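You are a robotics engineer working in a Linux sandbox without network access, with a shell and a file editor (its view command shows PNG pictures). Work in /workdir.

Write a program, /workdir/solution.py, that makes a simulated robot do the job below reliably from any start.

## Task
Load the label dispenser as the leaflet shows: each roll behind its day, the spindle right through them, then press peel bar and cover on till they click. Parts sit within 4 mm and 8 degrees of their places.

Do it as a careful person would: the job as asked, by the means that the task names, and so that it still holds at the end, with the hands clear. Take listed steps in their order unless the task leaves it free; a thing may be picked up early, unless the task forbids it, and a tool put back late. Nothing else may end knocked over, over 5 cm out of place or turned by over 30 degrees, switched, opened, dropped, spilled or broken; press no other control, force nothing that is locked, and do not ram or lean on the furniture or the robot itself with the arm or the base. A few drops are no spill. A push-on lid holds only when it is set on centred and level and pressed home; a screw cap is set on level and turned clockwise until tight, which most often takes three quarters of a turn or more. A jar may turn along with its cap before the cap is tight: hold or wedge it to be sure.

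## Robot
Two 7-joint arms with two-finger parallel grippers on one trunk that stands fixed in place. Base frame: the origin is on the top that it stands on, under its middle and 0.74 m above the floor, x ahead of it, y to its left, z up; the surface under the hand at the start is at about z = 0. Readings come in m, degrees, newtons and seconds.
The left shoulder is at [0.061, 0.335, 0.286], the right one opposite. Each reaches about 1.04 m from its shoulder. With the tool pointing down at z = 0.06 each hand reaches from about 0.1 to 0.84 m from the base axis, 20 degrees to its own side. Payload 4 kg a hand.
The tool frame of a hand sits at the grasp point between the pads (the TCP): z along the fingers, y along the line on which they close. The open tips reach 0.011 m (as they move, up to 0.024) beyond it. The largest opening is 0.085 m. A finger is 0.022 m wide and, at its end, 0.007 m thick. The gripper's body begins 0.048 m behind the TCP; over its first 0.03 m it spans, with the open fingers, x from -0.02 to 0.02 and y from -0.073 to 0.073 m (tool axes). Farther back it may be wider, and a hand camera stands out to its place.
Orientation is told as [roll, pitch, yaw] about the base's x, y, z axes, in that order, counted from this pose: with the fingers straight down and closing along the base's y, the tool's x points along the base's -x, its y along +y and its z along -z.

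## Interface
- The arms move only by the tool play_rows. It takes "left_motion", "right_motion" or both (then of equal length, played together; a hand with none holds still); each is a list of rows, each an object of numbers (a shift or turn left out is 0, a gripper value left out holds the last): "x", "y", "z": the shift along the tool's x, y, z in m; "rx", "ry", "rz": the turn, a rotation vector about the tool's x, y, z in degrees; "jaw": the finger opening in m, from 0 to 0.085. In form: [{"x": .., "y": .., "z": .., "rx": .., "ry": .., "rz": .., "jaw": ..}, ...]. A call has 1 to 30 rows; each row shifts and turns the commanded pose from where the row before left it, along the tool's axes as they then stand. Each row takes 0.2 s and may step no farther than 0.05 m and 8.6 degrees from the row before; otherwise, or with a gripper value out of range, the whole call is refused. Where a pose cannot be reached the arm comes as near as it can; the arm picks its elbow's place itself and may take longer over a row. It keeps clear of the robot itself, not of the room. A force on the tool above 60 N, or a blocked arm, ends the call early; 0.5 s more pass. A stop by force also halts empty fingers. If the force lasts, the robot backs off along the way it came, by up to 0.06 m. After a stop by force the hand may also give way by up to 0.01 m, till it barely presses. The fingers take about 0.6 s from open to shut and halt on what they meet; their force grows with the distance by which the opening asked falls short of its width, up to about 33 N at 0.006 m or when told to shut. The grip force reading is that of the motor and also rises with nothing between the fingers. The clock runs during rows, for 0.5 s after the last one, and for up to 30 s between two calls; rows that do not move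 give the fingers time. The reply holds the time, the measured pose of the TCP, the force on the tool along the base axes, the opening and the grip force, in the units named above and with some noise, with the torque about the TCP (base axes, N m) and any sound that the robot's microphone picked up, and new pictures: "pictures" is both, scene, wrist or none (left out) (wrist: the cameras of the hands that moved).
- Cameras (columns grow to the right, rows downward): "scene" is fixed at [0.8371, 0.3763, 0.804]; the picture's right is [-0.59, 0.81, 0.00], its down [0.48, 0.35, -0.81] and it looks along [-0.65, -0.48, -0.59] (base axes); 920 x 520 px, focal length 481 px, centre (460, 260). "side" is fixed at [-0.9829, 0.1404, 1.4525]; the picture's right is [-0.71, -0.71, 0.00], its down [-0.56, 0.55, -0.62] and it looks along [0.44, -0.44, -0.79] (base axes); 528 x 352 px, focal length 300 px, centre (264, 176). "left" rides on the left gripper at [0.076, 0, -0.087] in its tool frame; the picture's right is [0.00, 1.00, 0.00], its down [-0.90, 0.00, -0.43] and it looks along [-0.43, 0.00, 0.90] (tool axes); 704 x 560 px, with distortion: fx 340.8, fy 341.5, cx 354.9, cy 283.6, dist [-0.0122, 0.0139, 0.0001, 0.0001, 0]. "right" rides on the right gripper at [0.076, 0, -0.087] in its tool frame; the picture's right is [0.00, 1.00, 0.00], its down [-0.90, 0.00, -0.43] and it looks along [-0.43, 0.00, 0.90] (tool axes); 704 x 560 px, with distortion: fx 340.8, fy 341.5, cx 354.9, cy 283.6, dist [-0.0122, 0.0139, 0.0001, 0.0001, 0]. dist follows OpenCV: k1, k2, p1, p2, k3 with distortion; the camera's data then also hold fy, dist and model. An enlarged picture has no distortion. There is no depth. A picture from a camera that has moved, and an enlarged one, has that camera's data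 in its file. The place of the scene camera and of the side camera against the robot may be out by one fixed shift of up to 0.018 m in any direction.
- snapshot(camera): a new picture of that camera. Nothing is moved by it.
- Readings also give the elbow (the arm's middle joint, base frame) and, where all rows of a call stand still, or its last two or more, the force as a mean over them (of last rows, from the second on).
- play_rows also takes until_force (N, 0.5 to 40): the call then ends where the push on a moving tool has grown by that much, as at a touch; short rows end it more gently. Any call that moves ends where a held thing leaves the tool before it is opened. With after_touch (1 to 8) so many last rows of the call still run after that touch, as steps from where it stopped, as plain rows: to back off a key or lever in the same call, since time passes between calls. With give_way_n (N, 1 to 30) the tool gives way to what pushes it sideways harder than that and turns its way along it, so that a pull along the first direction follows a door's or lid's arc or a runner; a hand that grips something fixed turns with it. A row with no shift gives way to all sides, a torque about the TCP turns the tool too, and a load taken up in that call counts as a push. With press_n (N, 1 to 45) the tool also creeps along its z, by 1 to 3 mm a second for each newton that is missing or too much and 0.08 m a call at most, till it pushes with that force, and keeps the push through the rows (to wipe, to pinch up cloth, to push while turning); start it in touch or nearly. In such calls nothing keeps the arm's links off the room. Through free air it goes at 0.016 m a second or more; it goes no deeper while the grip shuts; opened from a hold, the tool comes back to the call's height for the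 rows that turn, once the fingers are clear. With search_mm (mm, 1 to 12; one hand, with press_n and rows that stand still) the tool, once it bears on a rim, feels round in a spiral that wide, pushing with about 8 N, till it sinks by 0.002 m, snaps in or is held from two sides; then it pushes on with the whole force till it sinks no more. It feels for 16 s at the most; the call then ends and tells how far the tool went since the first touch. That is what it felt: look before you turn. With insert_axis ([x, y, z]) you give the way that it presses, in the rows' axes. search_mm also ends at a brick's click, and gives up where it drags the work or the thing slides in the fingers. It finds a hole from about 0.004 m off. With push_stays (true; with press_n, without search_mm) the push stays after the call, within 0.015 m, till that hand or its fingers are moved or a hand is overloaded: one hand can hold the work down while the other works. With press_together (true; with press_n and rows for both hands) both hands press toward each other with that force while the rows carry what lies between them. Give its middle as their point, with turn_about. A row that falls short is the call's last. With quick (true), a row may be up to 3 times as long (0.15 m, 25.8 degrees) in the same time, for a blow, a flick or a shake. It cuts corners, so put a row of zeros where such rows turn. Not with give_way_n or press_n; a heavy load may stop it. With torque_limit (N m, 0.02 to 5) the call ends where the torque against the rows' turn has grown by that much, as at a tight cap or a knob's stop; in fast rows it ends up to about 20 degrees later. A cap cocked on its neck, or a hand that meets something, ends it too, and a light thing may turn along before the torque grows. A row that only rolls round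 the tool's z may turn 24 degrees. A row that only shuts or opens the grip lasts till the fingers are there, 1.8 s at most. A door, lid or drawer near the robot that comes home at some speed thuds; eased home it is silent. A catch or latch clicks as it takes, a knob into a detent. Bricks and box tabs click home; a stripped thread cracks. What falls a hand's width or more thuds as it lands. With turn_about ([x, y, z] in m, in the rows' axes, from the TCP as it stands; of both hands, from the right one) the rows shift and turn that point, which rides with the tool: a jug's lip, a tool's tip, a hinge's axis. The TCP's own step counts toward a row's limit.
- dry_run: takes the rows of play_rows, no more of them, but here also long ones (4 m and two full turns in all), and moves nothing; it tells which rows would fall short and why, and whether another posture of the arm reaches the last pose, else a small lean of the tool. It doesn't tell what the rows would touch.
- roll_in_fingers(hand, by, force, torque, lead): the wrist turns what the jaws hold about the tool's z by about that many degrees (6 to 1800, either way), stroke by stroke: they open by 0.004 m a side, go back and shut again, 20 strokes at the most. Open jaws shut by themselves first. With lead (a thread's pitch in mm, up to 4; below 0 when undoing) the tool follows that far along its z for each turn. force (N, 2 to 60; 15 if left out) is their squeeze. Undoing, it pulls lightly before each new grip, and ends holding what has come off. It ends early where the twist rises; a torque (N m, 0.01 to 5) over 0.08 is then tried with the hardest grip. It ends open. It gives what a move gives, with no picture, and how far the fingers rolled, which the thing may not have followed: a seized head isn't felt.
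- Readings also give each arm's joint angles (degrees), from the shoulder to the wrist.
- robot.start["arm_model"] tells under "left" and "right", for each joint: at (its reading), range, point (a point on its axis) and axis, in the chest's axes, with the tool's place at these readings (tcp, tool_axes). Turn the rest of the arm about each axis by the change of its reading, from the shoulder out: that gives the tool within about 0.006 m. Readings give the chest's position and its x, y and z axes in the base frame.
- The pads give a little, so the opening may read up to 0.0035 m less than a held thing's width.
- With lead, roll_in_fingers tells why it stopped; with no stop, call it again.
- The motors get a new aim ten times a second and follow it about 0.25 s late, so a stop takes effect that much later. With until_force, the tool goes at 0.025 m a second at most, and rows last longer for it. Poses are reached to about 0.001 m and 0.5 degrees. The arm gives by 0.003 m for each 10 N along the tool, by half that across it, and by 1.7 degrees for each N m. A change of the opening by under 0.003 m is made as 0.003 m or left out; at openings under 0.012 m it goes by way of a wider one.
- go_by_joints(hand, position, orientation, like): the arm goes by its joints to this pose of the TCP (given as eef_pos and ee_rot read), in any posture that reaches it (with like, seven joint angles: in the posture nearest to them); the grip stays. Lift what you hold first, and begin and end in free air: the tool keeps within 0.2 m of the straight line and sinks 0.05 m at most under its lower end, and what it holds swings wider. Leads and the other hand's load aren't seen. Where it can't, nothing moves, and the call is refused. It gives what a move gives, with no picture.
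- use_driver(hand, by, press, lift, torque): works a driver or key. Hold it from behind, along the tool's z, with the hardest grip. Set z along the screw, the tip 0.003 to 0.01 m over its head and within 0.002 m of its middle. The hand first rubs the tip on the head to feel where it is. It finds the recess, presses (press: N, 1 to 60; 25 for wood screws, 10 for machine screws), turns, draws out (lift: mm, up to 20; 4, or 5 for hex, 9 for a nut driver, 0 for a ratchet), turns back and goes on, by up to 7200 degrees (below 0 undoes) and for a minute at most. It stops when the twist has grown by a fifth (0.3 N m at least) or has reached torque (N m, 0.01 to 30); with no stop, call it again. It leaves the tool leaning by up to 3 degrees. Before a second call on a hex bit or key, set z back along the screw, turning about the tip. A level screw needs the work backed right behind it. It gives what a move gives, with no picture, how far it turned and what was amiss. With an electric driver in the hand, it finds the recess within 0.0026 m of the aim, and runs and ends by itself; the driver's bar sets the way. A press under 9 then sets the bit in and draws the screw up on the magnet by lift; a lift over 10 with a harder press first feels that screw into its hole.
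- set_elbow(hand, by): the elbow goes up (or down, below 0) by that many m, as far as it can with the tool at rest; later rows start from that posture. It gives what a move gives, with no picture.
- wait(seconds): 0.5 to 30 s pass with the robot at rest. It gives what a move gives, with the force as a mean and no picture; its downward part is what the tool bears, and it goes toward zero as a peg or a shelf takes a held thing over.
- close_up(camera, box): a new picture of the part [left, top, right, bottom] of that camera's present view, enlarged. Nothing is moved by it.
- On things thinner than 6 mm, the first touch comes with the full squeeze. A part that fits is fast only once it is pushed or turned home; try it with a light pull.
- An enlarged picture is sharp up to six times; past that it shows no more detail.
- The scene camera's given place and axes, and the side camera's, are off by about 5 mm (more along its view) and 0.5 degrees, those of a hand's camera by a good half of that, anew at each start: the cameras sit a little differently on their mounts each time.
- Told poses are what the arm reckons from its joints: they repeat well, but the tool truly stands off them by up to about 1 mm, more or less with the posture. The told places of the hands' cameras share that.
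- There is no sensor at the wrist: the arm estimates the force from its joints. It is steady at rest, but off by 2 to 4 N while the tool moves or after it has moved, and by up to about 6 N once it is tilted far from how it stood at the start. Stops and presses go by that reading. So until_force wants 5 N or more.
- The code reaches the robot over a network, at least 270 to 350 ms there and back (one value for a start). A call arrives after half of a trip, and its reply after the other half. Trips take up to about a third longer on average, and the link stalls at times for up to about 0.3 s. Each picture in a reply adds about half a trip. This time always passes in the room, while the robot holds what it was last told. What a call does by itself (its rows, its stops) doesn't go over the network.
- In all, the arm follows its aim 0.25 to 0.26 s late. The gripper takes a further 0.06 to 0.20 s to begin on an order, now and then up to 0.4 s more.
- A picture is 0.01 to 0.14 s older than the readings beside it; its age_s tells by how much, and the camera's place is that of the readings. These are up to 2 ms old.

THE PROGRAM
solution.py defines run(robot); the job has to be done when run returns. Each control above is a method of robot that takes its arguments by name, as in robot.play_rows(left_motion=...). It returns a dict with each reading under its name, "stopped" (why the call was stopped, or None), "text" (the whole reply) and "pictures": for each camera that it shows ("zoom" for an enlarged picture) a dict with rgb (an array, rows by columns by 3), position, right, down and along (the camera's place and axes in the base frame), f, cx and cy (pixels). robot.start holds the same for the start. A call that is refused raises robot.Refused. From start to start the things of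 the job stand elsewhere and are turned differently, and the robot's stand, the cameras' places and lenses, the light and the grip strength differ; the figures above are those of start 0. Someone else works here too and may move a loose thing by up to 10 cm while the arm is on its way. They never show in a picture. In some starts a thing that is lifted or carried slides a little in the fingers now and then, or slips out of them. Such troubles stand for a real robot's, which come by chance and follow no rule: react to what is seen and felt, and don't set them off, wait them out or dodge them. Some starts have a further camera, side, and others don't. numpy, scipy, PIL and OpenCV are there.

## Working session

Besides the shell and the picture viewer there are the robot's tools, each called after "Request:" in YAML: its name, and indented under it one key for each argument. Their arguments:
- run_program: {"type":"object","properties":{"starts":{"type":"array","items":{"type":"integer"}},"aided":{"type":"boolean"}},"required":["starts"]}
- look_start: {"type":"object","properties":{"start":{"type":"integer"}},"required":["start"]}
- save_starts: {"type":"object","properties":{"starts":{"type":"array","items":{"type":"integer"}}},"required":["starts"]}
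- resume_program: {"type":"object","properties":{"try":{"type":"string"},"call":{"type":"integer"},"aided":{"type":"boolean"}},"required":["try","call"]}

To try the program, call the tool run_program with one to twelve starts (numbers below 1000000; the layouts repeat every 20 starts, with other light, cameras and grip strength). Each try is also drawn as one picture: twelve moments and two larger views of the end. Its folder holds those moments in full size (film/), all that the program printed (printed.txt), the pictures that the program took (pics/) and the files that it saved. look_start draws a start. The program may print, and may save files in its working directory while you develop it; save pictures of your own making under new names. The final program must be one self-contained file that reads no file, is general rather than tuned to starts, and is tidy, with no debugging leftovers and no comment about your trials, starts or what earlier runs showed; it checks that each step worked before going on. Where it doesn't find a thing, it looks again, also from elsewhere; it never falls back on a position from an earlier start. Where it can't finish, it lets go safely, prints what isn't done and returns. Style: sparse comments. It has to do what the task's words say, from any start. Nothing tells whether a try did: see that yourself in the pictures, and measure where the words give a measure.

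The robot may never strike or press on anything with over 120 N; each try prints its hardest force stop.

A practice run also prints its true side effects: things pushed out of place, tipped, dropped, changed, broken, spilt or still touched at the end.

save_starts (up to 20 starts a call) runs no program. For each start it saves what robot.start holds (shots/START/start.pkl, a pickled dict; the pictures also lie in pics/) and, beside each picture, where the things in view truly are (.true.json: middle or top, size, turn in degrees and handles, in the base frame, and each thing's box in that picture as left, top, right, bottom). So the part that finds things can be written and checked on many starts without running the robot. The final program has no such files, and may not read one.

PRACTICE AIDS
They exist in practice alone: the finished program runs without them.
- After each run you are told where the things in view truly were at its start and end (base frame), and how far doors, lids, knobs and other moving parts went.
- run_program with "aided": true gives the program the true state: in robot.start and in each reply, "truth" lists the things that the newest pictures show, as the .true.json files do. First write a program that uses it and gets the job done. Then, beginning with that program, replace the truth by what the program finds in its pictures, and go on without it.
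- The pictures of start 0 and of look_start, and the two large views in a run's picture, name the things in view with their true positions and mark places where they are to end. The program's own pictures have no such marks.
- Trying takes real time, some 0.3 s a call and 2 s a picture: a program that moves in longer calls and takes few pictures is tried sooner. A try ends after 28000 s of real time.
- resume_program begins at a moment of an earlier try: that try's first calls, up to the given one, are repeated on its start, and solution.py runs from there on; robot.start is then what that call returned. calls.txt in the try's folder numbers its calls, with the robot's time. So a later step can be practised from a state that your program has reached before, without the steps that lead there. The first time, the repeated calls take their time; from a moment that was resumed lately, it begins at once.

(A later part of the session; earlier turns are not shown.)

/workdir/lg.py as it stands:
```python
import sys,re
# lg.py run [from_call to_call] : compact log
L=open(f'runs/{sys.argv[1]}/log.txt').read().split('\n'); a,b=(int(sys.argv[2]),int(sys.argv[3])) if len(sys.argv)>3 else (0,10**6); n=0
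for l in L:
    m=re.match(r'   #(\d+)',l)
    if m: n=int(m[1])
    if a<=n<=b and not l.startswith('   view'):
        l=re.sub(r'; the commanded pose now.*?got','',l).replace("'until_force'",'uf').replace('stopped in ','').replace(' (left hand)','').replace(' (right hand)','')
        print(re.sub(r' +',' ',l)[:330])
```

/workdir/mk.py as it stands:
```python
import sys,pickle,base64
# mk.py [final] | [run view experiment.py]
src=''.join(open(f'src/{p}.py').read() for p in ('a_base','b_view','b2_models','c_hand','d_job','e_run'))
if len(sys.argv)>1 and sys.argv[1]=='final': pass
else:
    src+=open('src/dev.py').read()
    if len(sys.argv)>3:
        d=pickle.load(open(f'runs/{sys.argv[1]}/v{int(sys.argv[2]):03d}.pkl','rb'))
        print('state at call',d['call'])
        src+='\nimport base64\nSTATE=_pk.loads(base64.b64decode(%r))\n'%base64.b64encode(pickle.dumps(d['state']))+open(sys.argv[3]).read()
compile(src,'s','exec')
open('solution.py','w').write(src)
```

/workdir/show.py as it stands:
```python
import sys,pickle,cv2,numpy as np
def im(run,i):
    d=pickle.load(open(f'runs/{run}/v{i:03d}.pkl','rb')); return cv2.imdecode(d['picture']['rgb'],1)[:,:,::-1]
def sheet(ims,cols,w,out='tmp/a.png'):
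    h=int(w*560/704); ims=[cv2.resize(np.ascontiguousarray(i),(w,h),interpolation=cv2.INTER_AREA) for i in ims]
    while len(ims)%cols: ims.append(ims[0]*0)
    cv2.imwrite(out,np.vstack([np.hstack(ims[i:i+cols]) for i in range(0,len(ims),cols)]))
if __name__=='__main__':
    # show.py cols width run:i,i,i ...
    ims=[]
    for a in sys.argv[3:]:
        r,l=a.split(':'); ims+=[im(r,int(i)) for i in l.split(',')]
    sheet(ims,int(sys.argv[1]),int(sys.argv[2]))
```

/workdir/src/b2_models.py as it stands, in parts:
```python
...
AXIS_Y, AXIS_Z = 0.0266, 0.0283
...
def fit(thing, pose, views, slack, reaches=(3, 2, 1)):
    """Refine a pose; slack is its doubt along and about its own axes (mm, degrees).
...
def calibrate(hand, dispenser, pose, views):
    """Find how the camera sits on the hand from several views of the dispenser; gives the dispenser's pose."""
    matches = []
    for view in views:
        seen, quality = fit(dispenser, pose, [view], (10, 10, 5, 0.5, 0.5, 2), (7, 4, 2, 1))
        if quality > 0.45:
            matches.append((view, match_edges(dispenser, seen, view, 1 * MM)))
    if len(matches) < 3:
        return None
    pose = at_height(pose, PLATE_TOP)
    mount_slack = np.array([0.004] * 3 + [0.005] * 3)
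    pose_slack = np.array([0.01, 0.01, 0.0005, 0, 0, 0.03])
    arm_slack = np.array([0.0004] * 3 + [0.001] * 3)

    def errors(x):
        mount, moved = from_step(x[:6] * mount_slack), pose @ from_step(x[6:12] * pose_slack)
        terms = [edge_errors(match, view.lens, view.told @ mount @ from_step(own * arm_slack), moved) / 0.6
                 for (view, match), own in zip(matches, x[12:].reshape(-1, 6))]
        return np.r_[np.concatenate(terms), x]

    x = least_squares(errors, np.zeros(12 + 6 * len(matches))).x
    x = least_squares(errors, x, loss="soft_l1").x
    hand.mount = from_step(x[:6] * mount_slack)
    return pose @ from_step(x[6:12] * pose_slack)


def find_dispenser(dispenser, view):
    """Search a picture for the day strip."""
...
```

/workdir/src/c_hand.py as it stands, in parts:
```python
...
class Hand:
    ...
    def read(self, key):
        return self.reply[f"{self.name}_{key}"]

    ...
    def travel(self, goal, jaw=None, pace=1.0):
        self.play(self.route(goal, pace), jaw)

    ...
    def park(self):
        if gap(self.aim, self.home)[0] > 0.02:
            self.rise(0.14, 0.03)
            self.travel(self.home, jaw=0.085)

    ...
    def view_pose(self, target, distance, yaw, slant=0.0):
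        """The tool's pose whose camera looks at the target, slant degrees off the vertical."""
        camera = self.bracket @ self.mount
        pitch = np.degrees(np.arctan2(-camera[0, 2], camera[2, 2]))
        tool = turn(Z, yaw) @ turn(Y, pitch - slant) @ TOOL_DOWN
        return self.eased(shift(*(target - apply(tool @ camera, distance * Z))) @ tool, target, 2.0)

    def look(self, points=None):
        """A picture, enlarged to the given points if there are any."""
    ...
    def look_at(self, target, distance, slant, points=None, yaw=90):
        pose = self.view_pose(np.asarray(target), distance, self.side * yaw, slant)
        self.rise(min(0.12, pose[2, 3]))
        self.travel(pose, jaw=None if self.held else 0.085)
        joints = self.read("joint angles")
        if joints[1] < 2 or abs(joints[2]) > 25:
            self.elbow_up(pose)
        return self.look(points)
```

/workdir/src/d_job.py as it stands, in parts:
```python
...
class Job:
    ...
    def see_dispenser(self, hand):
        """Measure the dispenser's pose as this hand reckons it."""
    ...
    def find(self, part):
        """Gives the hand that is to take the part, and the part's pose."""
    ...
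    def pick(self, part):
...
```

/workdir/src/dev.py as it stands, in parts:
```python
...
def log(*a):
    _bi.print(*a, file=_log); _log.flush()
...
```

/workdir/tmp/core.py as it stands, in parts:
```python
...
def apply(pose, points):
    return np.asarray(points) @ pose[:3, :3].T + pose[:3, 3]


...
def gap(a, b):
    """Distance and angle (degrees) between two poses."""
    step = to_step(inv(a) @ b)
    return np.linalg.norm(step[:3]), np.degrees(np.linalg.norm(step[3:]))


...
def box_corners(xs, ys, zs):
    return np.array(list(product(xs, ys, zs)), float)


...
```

Request:
run_program:
  starts: [0]
  aided: true

```text
start 0: the program ran to its end; ended at 165 s after 72 calls; force stops 0; side effects: none; picture: runs/012_start0/film.png
truly, at the start (base frame, m): label dispenser middle [0.28, -0.039, 0.032], turned 151.0 degrees; monday label roll middle [0.244, 0.243, 0.034], turned 7.0 degrees; tuesday label roll middle [0.339, 0.17, 0.034], turned 7.0 degrees; wednesday label roll middle [0.319, 0.336, 0.034], turned 7.0 degrees; thursday label roll middle [0.25, 0.187, 0.034], turned 7.0 degrees; friday label roll middle [0.326, 0.281, 0.034], turned 7.0 degrees; saturday label roll middle [0.237, 0.298, 0.034], turned 7.0 degrees; sunday label roll middle [0.332, 0.225, 0.034], turned 7.0 degrees; roll spindle middle [0.312, -0.321, 0.021], turned 179.0 degrees; peel bar middle [0.347, -0.32, 0.023], turned -91.0 degrees; dispenser cover middle [0.414, -0.321, 0.025], turned -91.0 degrees; parts rest middle [0.372, -0.32, 0.01], turned -91.0 degrees; label dispenser leaflet middle [0.581, -0.036, 0.133], turned -87.0 degrees; roll board middle [0.286, 0.248, 0.007], turned -83.0 degrees
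truly, at the end (base frame, m): label dispenser middle [0.28, -0.039, 0.032], turned 151.0 degrees; monday label roll middle [0.244, 0.243, 0.034], turned 7.0 degrees; tuesday label roll middle [0.339, 0.17, 0.034], turned 7.0 degrees; wednesday label roll middle [0.319, 0.336, 0.034], turned 7.0 degrees; thursday label roll middle [0.25, 0.187, 0.034], turned 7.0 degrees; friday label roll middle [0.326, 0.281, 0.034], turned 7.0 degrees; saturday label roll middle [0.237, 0.298, 0.034], turned 7.0 degrees; sunday label roll middle [0.332, 0.225, 0.034], turned 7.0 degrees; roll spindle middle [0.312, -0.321, 0.021], turned 179.0 degrees; peel bar middle [0.347, -0.32, 0.023], turned -91.0 degrees; dispenser cover middle [0.414, -0.321, 0.025], turned -91.0 degrees; parts rest middle [0.372, -0.32, 0.01], turned -91.0 degrees; green t-shirt middle [0.392, -0.727, 0.044], its own corners (two of the hem, then the upper outer ends) [[0.297, -0.737, 0.005], [0.402, -0.708, 0.002], [0.312, -0.857, 0.012], [0.322, -0.667, 0.001]], the middle of its top edge [0.503, -0.76, 0.005], 12% lying open; roll board middle [0.286, 0.248, 0.007], turned -83.0 degrees
camera check: the dispenser does not show well
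camera check: the dispenser does not show well
camera check: the dispenser does not show well
camera check: the dispenser does not show well
Not done: Monday roll, Tuesday roll, Wednesday roll, Thursday roll, Friday roll, Saturday roll, Sunday roll, spindle, peel bar, cover
```

```bash
cd /workdir && python3 lg.py 012_start0 0 42; python3 show.py 4 450 012_start0:1,2,3,4,7,8,9,10
```

```text
 #1 t=1 l [439. 137.1 324.3] [0.0, 0.0, 0.0] F[0.1, -0.1, 0.4] w85.1 j5 18 -30 83 9 80 144 
 #2 t=4 l [449.7 450.6 280.3] [0.1, 0.2, 90.1] F[0.1, -0.4, 0.0] w85.1 j-20 15 -4 93 1 71 106 
 #3 t=5 r [ 494.6 -300.3 320.2] [0.1, -0.1, 0.0] F[0.5, -1.0, -2.1] w85.1 j-36 31 -67 81 28 85 149 
 #4 t=9 r [ 449.6 -450.1 279.8] [-0.1, -0.1, -90.1] F[-0.6, 0.5, -0.7] w85.1 j-18 15 -2 93 0 71 106 
 #5 t=12 r [ 365.6 -222. 285.3] [-13.7, 19.0, -95.2] F[-0.8, -0.7, -1.3] w85.1 j-8 11 -11 102 -18 78 90 
 #7 t=15 r [ 450. -450.6 280.7] [-0.1, 0.1, -89.8] F[-1.3, 1.7, -0.2] w85.1 j-19 15 -2 93 0 71 106 
 #8 t=18 l [363.5 220.4 282.6] [13.4, 19.0, 94.7] F[-0.8, -0.6, -0.1] w85.1 j-10 11 -13 103 -17 77 90 
 #10 t=23 l [450. 449.6 279.7] [0.1, -0.3, 89.9] F[0.3, 0.3, 1.0] w85.1 j-20 15 -4 93 1 71 105 
 #11 t=28 r [285.6 -42.4 171. ] [0.0, 20.4, -89.8] F[0.4, -0.9, -1.5] w85.1 j15 13 -26 127 -19 29 65 
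 #12 t=29 r [285.5 -42.8 170.1] [0.0, 20.5, -89.8] F[-0.1, -0.1, 0.1] w85.1 j19 12 -22 127 -22 29 68 
fit dispenser in see_dispenser v[3]: [278.6 -42.7 2.7] yaw 151.25 tilt 0.00 q=0.94 moved [-2. -0.2 -4.3 0. 0. -0.1]
 #14 t=33 r [309.2 -54.1 183.5] [0.2, 25.4, -20.2] F[0.0, -0.3, -2.0] w85.1 j8 31 -33 100 -5 65 122 
 #15 t=35 r [308.5 -54.5 183.3] [0.1, 25.5, -19.9] F[0.0, -0.1, -0.1] w85.1 j21 28 -14 100 -15 67 132 
 #17 t=42 r [278.9 -42.2 186.3] [0.3, 15.2, 170.8] F[-0.2, -0.9, 0.6] w85.1 j86 14 25 119 12 44 -79 
 #18 t=43 r [278.8 -42.3 186.1] [0.0, 15.5, 169.8] F[0.0, -0.4, -0.3] w85.1 j86 14 26 119 12 44 -80 
 #19 t=45 r [278. -42.5 186.1] [0.0, 15.5, 169.8] F[-0.2, -0.1, -0.7] w85.1 j72 13 8 118 18 45 -87 
 #21 t=50 r [289.3 -13.1 183.7] [0.2, 5.6, -109.7] F[-0.7, -0.8, -0.8] w85.1 j42 16 -12 112 3 45 13 
 #23 t=55 r [ 451.9 -449.1 279.6] [0.1, -0.1, -90.1] F[1.0, 1.1, -0.2] w85.1 j-13 15 5 93 -1 70 108 
 #24 t=60 l [288.2 -4.6 165.8] [-0.3, 20.3, 89.8] F[-0.6, -0.1, 0.5] w85.1 j23 17 -26 122 -12 26 52 
 #25 t=61 l [288.4 -4.9 167.7] [-0.3, 20.4, 89.9] F[-0.4, 0.3, -0.4] w85.1 j31 16 -15 122 -19 28 60 
fit dispenser in see_dispenser v[7]: [275.8 -40.7 7.1] yaw 151.29 tilt 0.00 q=0.85 moved [2.5 3.6 0.1 0. 0. 0. ]
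 #27 t=66 l [304.9 -28.9 186.7] [-0.1, 26.0, 19.9] F[0.1, -0.4, -1.5] w85.1 j20 36 -30 90 -6 67 115 
 #28 t=67 l [304.5 -29.3 186.7] [0.1, 25.5, 20.0] F[0.2, 0.8, -0.2] w85.1 j30 33 -14 91 -15 68 123 
 #30 t=75 l [276.7 -41.3 187.9] [-0.1, 15.3, -171.3] F[-0.4, -0.7, 0.6] w85.1 j98 24 39 106 -1 49 -70 
 #31 t=76 l [276.3 -41.6 188.1] [0.2, 15.4, -170.0] F[-0.4, 0.4, 1.0] w85.1 j99 25 39 106 -1 49 -71 
 #32 t=78 l [276.9 -40.7 188.8] [-0.2, 15.4, -170.1] F[1.6, -0.8, 0.9] w85.1 j79 22 11 105 13 51 -86 
 #34 t=82 l [286.5 -72.1 185.9] [-0.4, 5.9, 109.9] F[-0.3, -1.5, -0.1] w85.1 j49 24 -14 100 7 50 3 
PRINT camera check: the dispenser does not show well
 #36 t=85 l [284.9 -7. 167.7] [-0.2, 20.5, 90.0] F[-0.6, -0.3, 1.4] w85.1 j19 18 -32 122 -7 26 47 
 #37 t=87 l [284.8 -6.5 167.7] [-0.1, 20.5, 90.1] F[-1.0, -0.6, -0.2] w85.1 j30 16 -18 122 -18 27 58 
fit dispenser in see_dispenser v[11]: [275.9 -41. 7. ] yaw 151.28 tilt 0.00 q=0.88 moved [-0.2 0.2 -0. 0. 0. -0. ]
 #39 t=91 l [304.2 -30. 186.4] [0.1, 25.5, 19.9] F[-0.8, 0.9, -0.1] w85.1 j21 36 -31 90 -6 67 114 
 #40 t=93 l [304.7 -29.7 186.1] [0.1, 25.5, 19.9] F[-0.3, 0.7, -1.2] w85.1 j30 33 -14 91 -15 68 123 
 #42 t=100 l [277.1 -42. 188.6] [-0.1, 15.4, -171.1] F[-0.9, -0.6, 1.5] w85.1 j98 24 39 106 -1 49 -71 
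```

View /workdir/tmp/a.png

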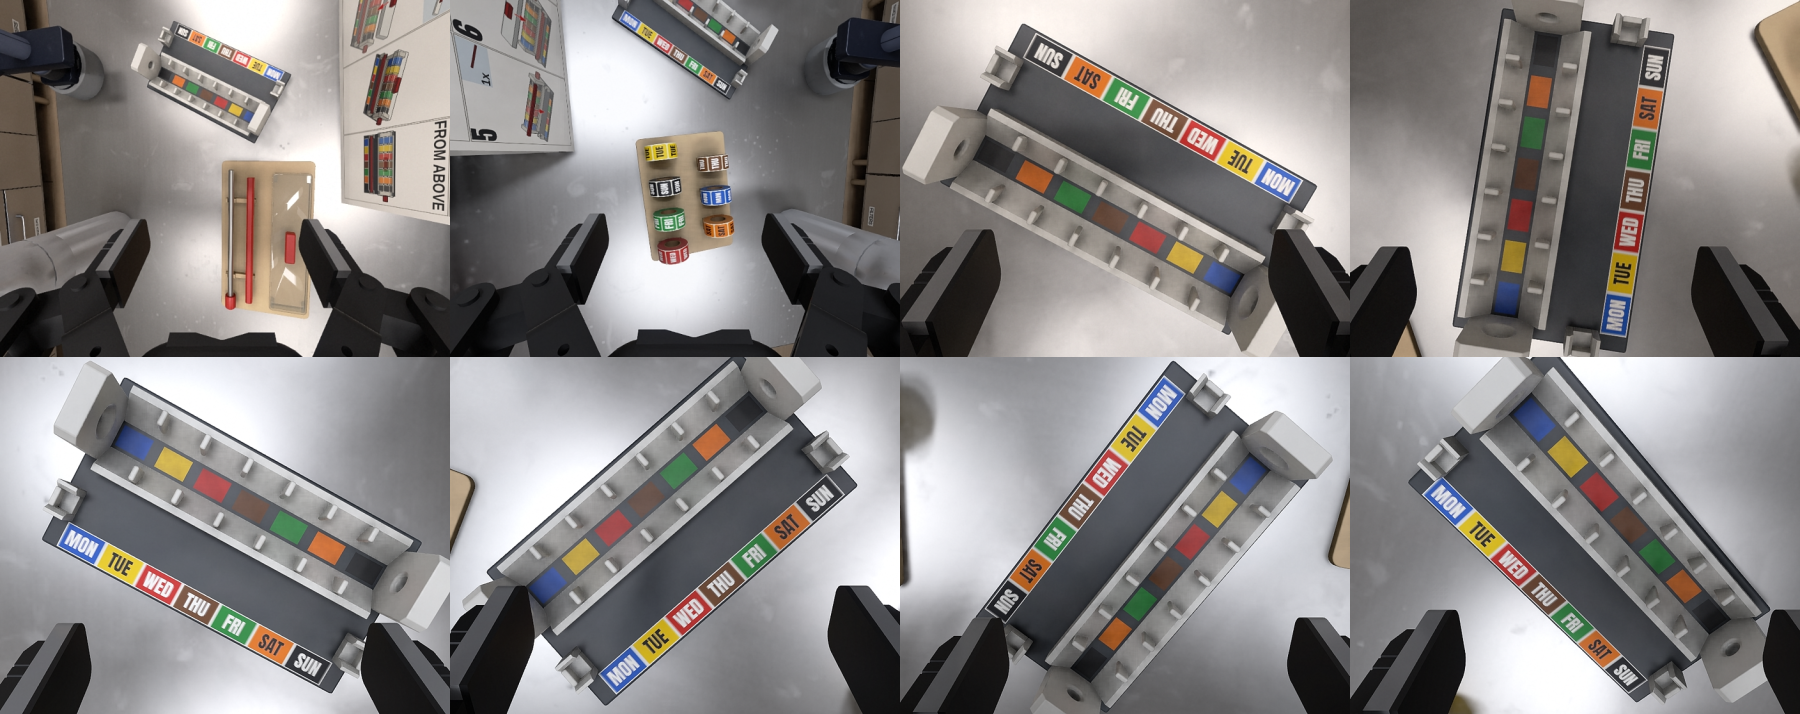

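```bash
cd /workdir && python3 - <<'E'
s=open('src/b2_models.py').read()
s=s.replace('''        seen, quality = fit(dispenser, pose, [view], (10, 10, 5, 0.5, 0.5, 2), (7, 4, 2, 1))
        if quality > 0.45:
''','''        guesses = [guess for guess in (pose, find_dispenser(dispenser, view)[0]) if guess is not None]
        seen, quality = max((fit(dispenser, guess, [view], (10, 10, 5, 0.5, 0.5, 2), (5, 3, 2, 1)) for guess in guesses),
                            key=lambda found: found[1])
        if quality > 0.45 and gap(seen, pose)[0] < 0.03:
''')
open('src/b2_models.py','w').write(s)
s=open('src/c_hand.py').read()
s=s.replace("abs(joints[2]) > 25","abs(joints[2]) > 45")
open('src/c_hand.py','w').write(s)
E
python3 mk.py
```

```text
(no output)
```

Request:
run_program:
  starts: [0]
  aided: true

```text
start 0: the program ran to its end; ended at 778 s after 412 calls; force stops 1, the hardest at 60 N; side effects: none; picture: runs/013_start0/film.png
truly, at the start (base frame, m): label dispenser middle [0.28, -0.039, 0.032], turned 151.0 degrees; monday label roll middle [0.244, 0.243, 0.034], turned 7.0 degrees; tuesday label roll middle [0.339, 0.17, 0.034], turned 7.0 degrees; wednesday label roll middle [0.319, 0.336, 0.034], turned 7.0 degrees; thursday label roll middle [0.25, 0.187, 0.034], turned 7.0 degrees; friday label roll middle [0.326, 0.281, 0.034], turned 7.0 degrees; saturday label roll middle [0.237, 0.298, 0.034], turned 7.0 degrees; sunday label roll middle [0.332, 0.225, 0.034], turned 7.0 degrees; roll spindle middle [0.312, -0.321, 0.021], turned 179.0 degrees; peel bar middle [0.347, -0.32, 0.023], turned -91.0 degrees; dispenser cover middle [0.414, -0.321, 0.025], turned -91.0 degrees; parts rest middle [0.372, -0.32, 0.01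], turned -91.0 degrees; label dispenser leaflet middle [0.581, -0.036, 0.133], turned -87.0 degrees; roll board middle [0.286, 0.248, 0.007], turned -83.0 degrees
truly, at the end (base frame, m): label dispenser middle [0.256, -0.031, 0.032], turned -90.0 degrees; monday label roll middle [0.282, 0.058, 0.036], turned 0.0 degrees; tuesday label roll middle [0.283, 0.03, 0.035], turned 0.0 degrees; wednesday label roll middle [0.283, -0.002, 0.035], turned 0.0 degrees; thursday label roll middle [0.283, -0.031, 0.035], turned 0.0 degrees; friday label roll middle [0.283, -0.061, 0.035], turned -180.0 degrees; saturday label roll middle [0.283, -0.091, 0.036], turned 0.0 degrees; sunday label roll middle [0.283, -0.121, 0.035], turned 0.0 degrees; roll spindle middle [0.312, -0.321, 0.021], turned 179.0 degrees; peel bar middle [0.347, -0.32, 0.023], turned -91.0 degrees; dispenser cover middle [0.414, -0.321, 0.025], turned -91.0 degrees; parts rest middle [0.372, -0.32, 0.01], turned -91.0 degrees; green t-shirt middle [0.392, -0.727, 0.044], its own corners (two of the hem, then the upper outer ends) [[0.297, -0.737, 0.005], [0.402, -0.708, 0.002], [0.312, -0.857, 0.012], [0.322, -0.667, 0.001]], the middle of its top edge [0.503, -0.76, 0.005], 12% lying open; roll board middle [0.289, 0.248, 0.007], turned -83.0 degrees
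Sunday roll: it does not sit in its bay
Sunday roll: the left arm did not get there
Sunday roll: the left arm did not get there
Sunday roll: the left arm did not get there
Not done: Sunday roll, spindle, peel bar, cover
```

```bash
cd /workdir && n=$(grep -B3 -m1 PRINT runs/013_start0/log.txt | grep -o "call [0-9]*" | tail -1 | cut -d' ' -f2); echo $n; python3 lg.py 013_start0 $((n-16)) $((n+25)); grep -n "60 N\|force on the tool" runs/013_start0/log.txt | cut -c1-300; grep -c "^   view" runs/013_start0/log.txt; tail -1 runs/013_start0/log.txt
```

```text
196
 #181 t=332 l [334.1 224. 123.2] [-0.2, -0.4, 95.8] F[-0.1, 0.0, 1.0] w68.0 j36 15 17 129 -7 35 71 
 #182 t=334 l [334.4 224.4 87.8] [-0.1, -0.4, 95.8] {uf: 7} F[1.8, 1.2, 1.5] w68.0 j33 21 15 132 -11 27 74 
fit Sunday roll in pick v[55]: [334.8 224.7 35.4] yaw -84.05 tilt -0.37 q=0.87 moved [ 0.4 -0.3 0.8 0. 0.2 -0.1]
 #184 t=337 l [334.1 224.4 48.8] [0.1, -0.7, 95.8] {uf: 7} F[-0.2, 0.0, 0.6] w68.0 j30 28 11 134 -14 19 77 
fit Sunday roll in pick v[56]: [334.9 224.3 35.8] yaw -83.71 tilt -0.09 q=0.92 moved [ 0.4 0.1 0.4 -0. -0.3 0.3]
 #186 t=339 l [334.2 223.9 48.8] [0.0, -0.6, 95.9] F[0.1, 0.1, 0.7] w51.7 j29 28 10 134 -14 19 77 
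 #187 t=341 l [334.4 224. 61. ] [0.0, -0.6, 95.8] F[0.8, 0.8, -1.0] w51.7 j30 25 12 133 -13 21 76 
 #188 t=342 l [334.1 224.3 109.2] [0.0, -0.6, 95.9] F[0.1, 0.3, 0.2] w51.7 j35 18 17 130 -9 32 73 
 #189 t=346 l [ 281.7 -121.5 112.4] [0.0, -0.6, 89.6] F[0.0, -0.5, 0.1] w51.7 j72 38 13 90 -10 52 35 
fit Sunday roll in load_roll v[57]: [ 283.7 -121.3 99.1] yaw -91.02 tilt -0.66 q=0.88 moved [-1.3 0.9 -0.3 0. 0.7 -1. ]
fit dispenser in load_roll v[57]: [257.5 -28.5 7.3] yaw -90.26 tilt 0.00 q=0.60 moved [-1.8 0.8 0.3 0. 0. -0.5]
 #191 t=348 l [ 280.7 -120.6 79.1] [0.1, 0.0, 90.1] F[0.2, -0.6, 0.7] w51.7 j71 40 12 93 -11 47 35 
 #192 t=351 l [ 282.7 -122.1 49.7] [0.0, 0.0, 90.1] {uf: 6} F[2.4, 0.3, 3.6] w51.7 j70 43 11 93 -11 43 35 
 #193 t=352 l [ 282.7 -122. 49.5] [0.1, 0.0, 90.1] F[0.4, -0.2, 0.5] w62.5 j70 43 11 93 -11 43 35 
 #194 t=354 l [ 280.7 -121.6 60.3] [0.1, 0.0, 90.1] F[0.5, -0.3, 1.0] w62.5 j70 42 11 93 -11 44 35 
 #195 t=355 l [ 281.5 -121.7 122.9] [0.1, 0.0, 90.1] F[0.1, 0.3, 1.2] w62.5 j71 37 12 90 -9 53 33 
fit Sunday roll in load_roll v[58]: [ 284.2 -122.4 32.9] yaw -92.51 tilt 10.99 q=0.27 moved [ 2.8 0.6 -2.7 0. -11. -2.2]
PRINT Sunday roll: it does not sit in its bay
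 #197 t=357 l [ 281.1 -121.2 139.2] [0.1, 0.0, 90.1] F[0.9, -0.1, -0.6] w62.5 j71 35 12 89 -8 55 33 
 #198 t=358 l [ 276.9 -158. 159.6] [0.0, -2.5, 89.7] F[0.5, 1.2, 1.6] w85.1 j73 39 12 78 -7 65 29 
fit Sunday roll in inspect v[59]: [ 283.7 -119.5 31.3] yaw -87.63 tilt 7.34 q=0.25 moved [-3.1 -0.7 -1.1 -0. 3.6 4.8]
 #200 t=361 l [ 277. -159.4 268.1] [0.1, 10.4, 89.9] F[0.6, 0.5, 0.1] w85.1 j70 26 11 81 -11 64 33 
 #202 t=364 l [ 228.1 -146.3 135.8] [0.1, -2.4, 89.9] F[0.1, 0.3, 1.0] w85.1 j78 37 12 86 -8 58 26 
fit Sunday roll in inspect v[61]: [ 236.6 -112.4 16.5] yaw 109.21 tilt -78.89 q=0.23 moved [-7.7 -1.1 0.5 0. -1.5 12.7]
 #204 t=368 l [ 293.2 -187.1 268.7] [0.0, 10.5, 89.8] F[0.0, 0.8, -0.2] w85.1 j69 30 11 74 -12 67 33 
 #206 t=370 l [ 192.3 -186.7 268.2] [-0.1, 10.5, 89.8] F[1.2, -1.0, -0.1] w85.1 j80 25 10 82 -8 62 21 
 #208 t=373 l [ 234. -144.9 164.1] [0.1, -2.4, 89.7] F[-0.9, -0.5, 1.1] w85.1 j77 35 12 84 -7 63 26 
fit Sunday roll in inspect v[64]: [ 242.8 -110. 37.1] yaw -0.56 tilt 3.52 q=0.40 moved [ 1.1 0.1 -0. -0. 4.1 -0.6]
 #210 t=376 l [243. -96.8 151.4] [0.0, 25.4, 90.0] F[-0.4, 0.1, 0.3] w85.1 j51 21 -8 120 -31 18 59 
fit Sunday roll in inspect v[64, 65]: [ 250. -121.5 6.8] yaw 0.37 tilt -0.17 q=0.44 moved [ -1. 4.9 -15.4 -0. 2.1 0.1]
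 #212 t=379 l [ 244.5 -164.1 159.2] [-0.2, -2.4, 90.0] F[-1.1, 0.7, -0.6] w85.1 j77 38 13 79 -8 64 26 
fit Sunday roll in inspect v[66]: [ 253.9 -123.6 22.9] yaw 172.09 tilt -1.93 q=0.46 moved [-1.7 -6. -8.3 0. 4.5 -0.4]
 #214 t=382 l [246.7 -94.1 152.9] [-0.2, 25.4, 89.7] F[0.0, -0.5, 0.1] w85.1 j50 21 -8 120 -32 19 61 
fit Sunday roll in inspect v[66, 67]: [ 253.2 -120.8 19.2] yaw 172.82 tilt 0.33 q=0.25 moved [ 1.2 -2.7 -3.7 -0. -2.3 0.7]
 #216 t=385 l [293.1 -36.9 268.9] [0.0, 10.5, 89.9] F[0.2, -0.2, 1.1] w85.1 j59 13 8 99 -9 59 42 
 #218 t=388 l [ 412.4 -187.4 267.7] [0.1, 10.4, 89.9] F[-0.2, 0.1, 0.7] w85.1 j55 39 7 57 -11 75 41 
 #220 t=392 l [502.1 -31.9 167.1] [0.0, -2.4, 89.7] F[-0.4, -0.3, 0.4] w85.1 j45 43 10 69 -5 69 54 
fit Sunday roll in inspect v[70]: [511. 4.7 39.2] yaw 164.85 tilt -9.88 q=0.29 moved [-1.7 -1.1 -0.4 0. 3.2 -5.3]
529:   #411 t=774 l [542.7  64.5 183.6] [-1.6, -2.5, 91.9]  F[-2.6, -0.2, 2.6] w85.7 j35 38 9 75 -2 66 61 stops so far: 1, the hardest at 60 N | stopped in row 10 (left hand): the force on the tool passed its limit at 60 N (the readings are from after the stop)
532:   #412 t=778 l [454.8 450.7 284.4] [1.9, -0.6, 89.7]  F[-0.5, 0.0, 0.8] w85.1 j-5 16 14 91 -3 74 110 stops so far: 1, the hardest at 60 N
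151
cpu 44 s
```

```bash
cd /workdir && python3 show.py 3 620 013_start0:57,58,59
```

```text
(no output)
```

View /workdir/tmp/a.png

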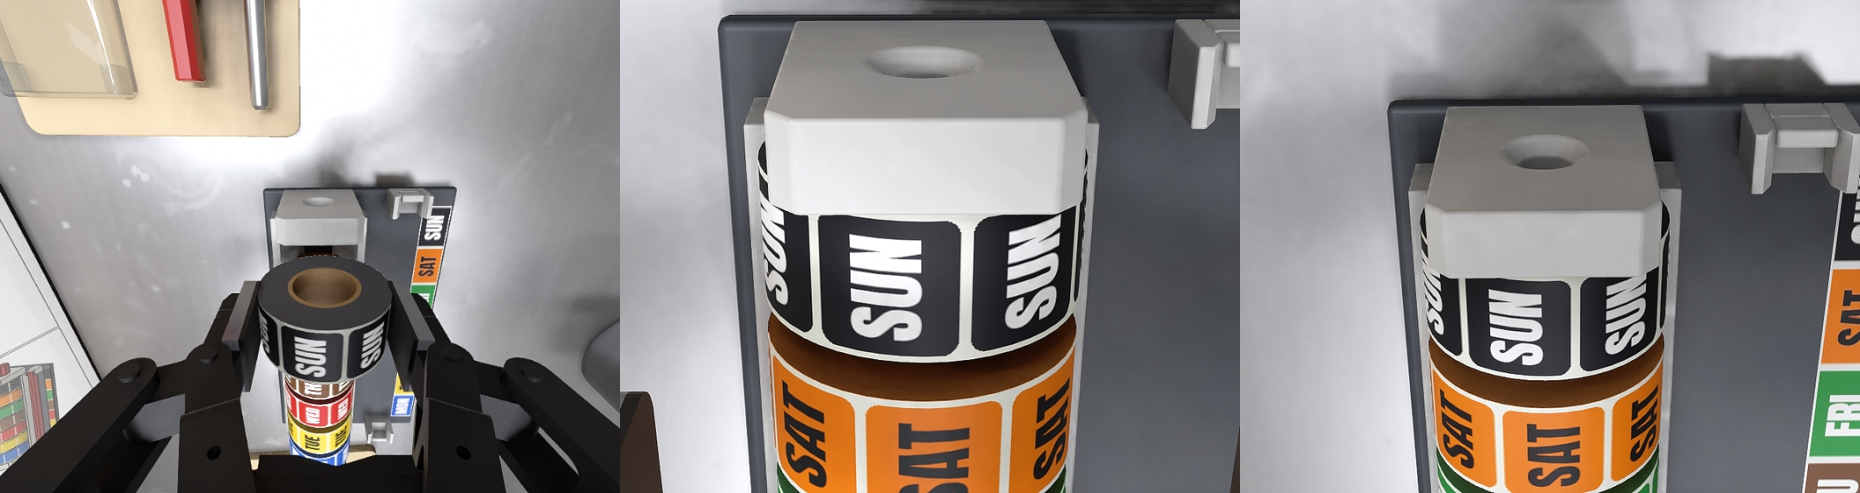

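```bash
cd /workdir && cat > x.py <<'E'
def experiment(job, robot):
    L, R = job.hands
    job.rolls[6].done = True
    L.park()
    P = job.see_dispenser(R)
    def close(target, dist, slant, yaw, r):
        R.look_at(target, dist, slant, np.array(target) + box_corners(*[(-r, r)] * 3), yaw)
    h, bar = job.find(job.bar)
    h, cov = job.find(job.cover)
    end = apply(bar, (0.112 * np.sign(bar[1, 0]), 0, 0))
    close(end, 0.2, 65, 270, 0.015)
    end = apply(cov, (0.115 * np.sign(cov[1, 0]), 0, -0.015))
    close(end, 0.2, 60, 270, 0.035)
    end = apply(cov, (-0.115 * np.sign(cov[1, 0]), 0, -0.015))
    close(end, 0.22, 55, 90, 0.035)
    close(apply(P, (0.11, -0.03, 0.012)), 0.2, 60, 90, 0.015)
    close(apply(P, (0.117, AXIS_Y, AXIS_Z)), 0.2, 60, 90, 0.03)
    close(apply(P, (-0.11, -0.03, 0.012)), 0.2, 50, 90, 0.015)
    h = job.pick(job.spindle)
    for k in range(2):
        S = R.pose @ R.holds
        views = []
        for dx in (0.13, -0.02):
            t = apply(S, (0.17, 0, 0))
            p = L.view_pose(t, 0.28, 200 if dx > 0 else 150, 40)
            L.travel(p); views.append(L.look(apply(S, job.spindle.corners)))
        fit(job.spindle, S, views, (3, 2, 3, 0, 5, 1), (15, 8, 4, 2))
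        log(robot.truth.get('roll spindle'))
        robot.wait(seconds=15)
E
python3 mk.py 013_start0 58 x.py
```

```text
state at call 196
```

Request:
resume_program:
  try: "013_start0"
  call: 196
  aided: true

```text
start 0: the program crashed; ended at 444 s after 48 calls; force stops 0; side effects: dots rod is still touched; picture: runs/014_start0/film.png
truly, at the start (base frame, m): label dispenser middle [0.28, -0.039, 0.032], turned 151.0 degrees; monday label roll middle [0.244, 0.243, 0.034], turned 7.0 degrees; tuesday label roll middle [0.339, 0.17, 0.034], turned 7.0 degrees; wednesday label roll middle [0.319, 0.336, 0.034], turned 7.0 degrees; thursday label roll middle [0.25, 0.187, 0.034], turned 7.0 degrees; friday label roll middle [0.326, 0.281, 0.034], turned 7.0 degrees; saturday label roll middle [0.237, 0.298, 0.034], turned 7.0 degrees; sunday label roll middle [0.332, 0.225, 0.034], turned 7.0 degrees; roll spindle middle [0.312, -0.321, 0.021], turned 179.0 degrees; peel bar middle [0.347, -0.32, 0.023], turned -91.0 degrees; dispenser cover middle [0.414, -0.321, 0.025], turned -91.0 degrees; parts rest middle [0.372, -0.32, 0.01], turned -91.0 degrees; label dispenser leaflet middle [0.581, -0.036, 0.133], turned -87.0 degrees; roll board middle [0.286, 0.248, 0.007], turned -83.0 degrees
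truly, at the end (base frame, m): label dispenser middle [0.256, -0.031, 0.032], turned -90.0 degrees; monday label roll middle [0.282, 0.058, 0.036], turned 0.0 degrees; tuesday label roll middle [0.283, 0.03, 0.035], turned 0.0 degrees; wednesday label roll middle [0.283, -0.002, 0.035], turned 0.0 degrees; thursday label roll middle [0.283, -0.031, 0.035], turned 0.0 degrees; friday label roll middle [0.283, -0.061, 0.035], turned -180.0 degrees; saturday label roll middle [0.283, -0.091, 0.036], turned 0.0 degrees; sunday label roll middle [0.283, -0.121, 0.035], turned 0.0 degrees; roll spindle middle [0.313, -0.323, 0.076], turned -177.0 degrees; peel bar middle [0.344, -0.319, 0.023], turned -87.0 degrees; dispenser cover middle [0.414, -0.32, 0.025], turned -91.0 degrees; parts rest middle [0.372, -0.32, 0.01], turned -91.0 degrees; green t-shirt middle [0.392, -0.727, 0.044], its own corners (two of the hem, then the upper outer ends) [[0.297, -0.737, 0.005], [0.402, -0.708, 0.002], [0.312, -0.857, 0.012], [0.322, -0.667, 0.001]], the middle of its top edge [0.503, -0.76, 0.005], 12% lying open; label dispenser leaflet middle [0.581, -0.036, 0.133], turned -87.0 degrees
Traceback (most recent call last):
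  File "solution.py", line 1172, in run
    experiment(job, robot)
    ~~~~~~~~~~^^^^^^^^^^^^
  File "solution.py", line 1207, in experiment
    L.travel(p); views.append(L.look(apply(S, job.spindle.corners)))
    ~~~~~~~~^^^
  File "solution.py", line 752, in travel
    self.play(self.route(goal, pace), jaw)
    ~~~~~~~~~^^^^^^^^^^^^^^^^^^^^^^^^^^^^^
  File "solution.py", line 704, in play
    raise Failed(f"the {self.name} arm did not get there")
<run_path>.Failed: the left arm did not get there
```

```bash
cd /workdir && python3 lg.py 014_start0 0 100 | grep -v "^ #[0-9]* t=... r.*85\.[0-9] j" | cut -c1-260 | head -32; grep "view" runs/014_start0/log.txt | tr -d '\n' | sed 's/   view//g'
```

```text
 #3 t=358 l [ 281.1 -121.1 140.5] [0.1, 0.0, 90.1] F[-0.5, -0.3, 0.1] w62.5 j71 35 12 89 -8 55 33 
 #4 t=363 l [448.2 449.9 281. ] [0.2, 0.1, 90.1] F[-0.4, 0.2, 1.9] w85.1 j9 16 35 94 -9 72 117 
fit dispenser in see_dispenser v[1]: [256.7 -29.8 7.3] yaw -89.82 tilt 0.00 q=0.74 moved [-0.4 -0.1 0.3 0. 0. -0. ]
fit peel bar in inspect v[3]: [ 346.8 -318.1 23.7] yaw -90.88 tilt -0.40 q=0.99 moved [ 0. -0.4 0.2 -0. 0.6 -0.1]
fit peel bar in inspect v[3, 4]: [ 346.9 -318.2 24.1] yaw -90.83 tilt 1.28 q=0.94 moved [ 0.1 0.1 0.4 -0. -1.7 0.1]
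fit cover in inspect v[5]: [ 413.4 -317.7 37.9] yaw -90.95 tilt 0.16 q=1.00 moved [-1.3 -1.3 1.1 -0. 0.1 -0.2]
fit cover in inspect v[5, 6]: [ 413.6 -319.7 34.1] yaw -90.60 tilt 2.87 q=0.80 moved [ 2. 0.3 -3.8 -0. -2.7 0.4]
fit spindle in inspect v[13]: [ 311.1 -431.2 22.8] yaw 89.20 tilt 0.12 q=0.79 moved [ 0.7 0.4 -0.5 0. -0. -0.1]
fit spindle in inspect v[13, 14]: [ 310.8 -435.1 19.7] yaw 89.11 tilt 1.65 q=0.82 moved [-3.9 0.3 -3.1 0. -1.5 -0.1]
 #38 t=426 r [ 312.2 -437.4 111.2] [0.0, 1.9, -90.7] F[0.0, -0.4, 0.7] w35.6 j-21 16 4 133 -5 31 119 
 #39 t=428 r [ 312. -436.9 76.6] [0.0, 1.9, -90.7] {uf: 7} F[-1.3, 0.9, 2.1] w35.6 j-23 21 2 135 -6 23 121 
fit spindle in pick v[15]: [ 311. -431.8 22.6] yaw 89.18 tilt 1.78 q=0.84 moved [ 3.4 -0.1 2.8 -0. -0.1 0.1]
 #41 t=431 r [ 312.1 -431.3 39.7] [0.0, 1.9, -90.7] {uf: 7} F[0.3, 0.6, 0.7] w35.6 j-23 28 0 137 -8 14 121 
fit spindle in pick v[16]: [ 310.8 -430.3 23.8] yaw 89.16 tilt 1.83 q=0.82 moved [ 1.5 0.2 1.2 -0. -0.1 -0. ]
 #43 t=432 r [ 312.1 -431.3 39.8] [0.0, 1.9, -90.7] F[1.0, 0.1, -0.1] w19.6 j-23 28 0 137 -8 14 121 
 #44 t=434 r [ 312.6 -432.4 51.6] [0.1, 1.7, -90.7] F[0.2, -0.3, -2.9] w19.6 j-23 26 1 137 -7 17 120 
 #45 t=436 r [ 311.8 -432.8 96.7] [0.1, 1.7, -90.7] F[-0.4, -0.6, -2.3] w19.6 j-22 18 2 134 -5 27 118 
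 #46 t=442 l [ 396.8 -236.6 233.9] [-0.2, -14.4, -160.2] F[-0.4, 0.2, 0.5] w85.1 j58 61 32 22 -42 105 -69 
 #48 t=444 l [ 395.4 -247.4 234. ] [0.2, -13.5, -167.1] F[0.9, 0.9, -0.8] w85.1 j54 68 33 2 -46 114 -71 left hand out of reach, approached as far as the arm can: row 3 (row 3: joint 4 at its end (1 is at the shoulder); short by 0.005 m and 3.0 degrees)
Traceback (most recent call last):
 File "solution.py", line 1172, in run
 experiment(job, robot)
 ~~~~~~~~~~^^^^^^^^^^^^
 File "solution.py", line 1207, in experiment
 L.travel(p); views.append(L.look(apply(S, job.spindle.corners)))
 ~~~~~~~~^^^
 File "solution.py", line 752, in travel
 self.play(self.route(goal, pace), jaw)
 ~~~~~~~~~^^^^^^^^^^^^^^^^^^^^^^^^^^^^^
 File "solution.py", line 704, in play
 raise Failed(f"the {self.name} arm did not get there")
<run_path>.Failed: the left arm did not get there
 1 (call 6) 2 (call 8) 3 (call 10) 4 (call 12) 5 (call 14) 6 (call 16) 7 (call 19) 8 (call 21) 9 (call 25) 10 (call 27) 11 (call 30) 12 (call 32) 13 (call 35) 14 (call 37) 15 (call 40) 16 (call 42) 17 (call 47)    L.travel(p); views.append(L.look(apply(S, job.spindle.corners)))
```

```bash
cd /workdir && python3 show.py 3 620 014_start0:7,8,9,10,11,12,15,16,17
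```

```text
(no output)
```

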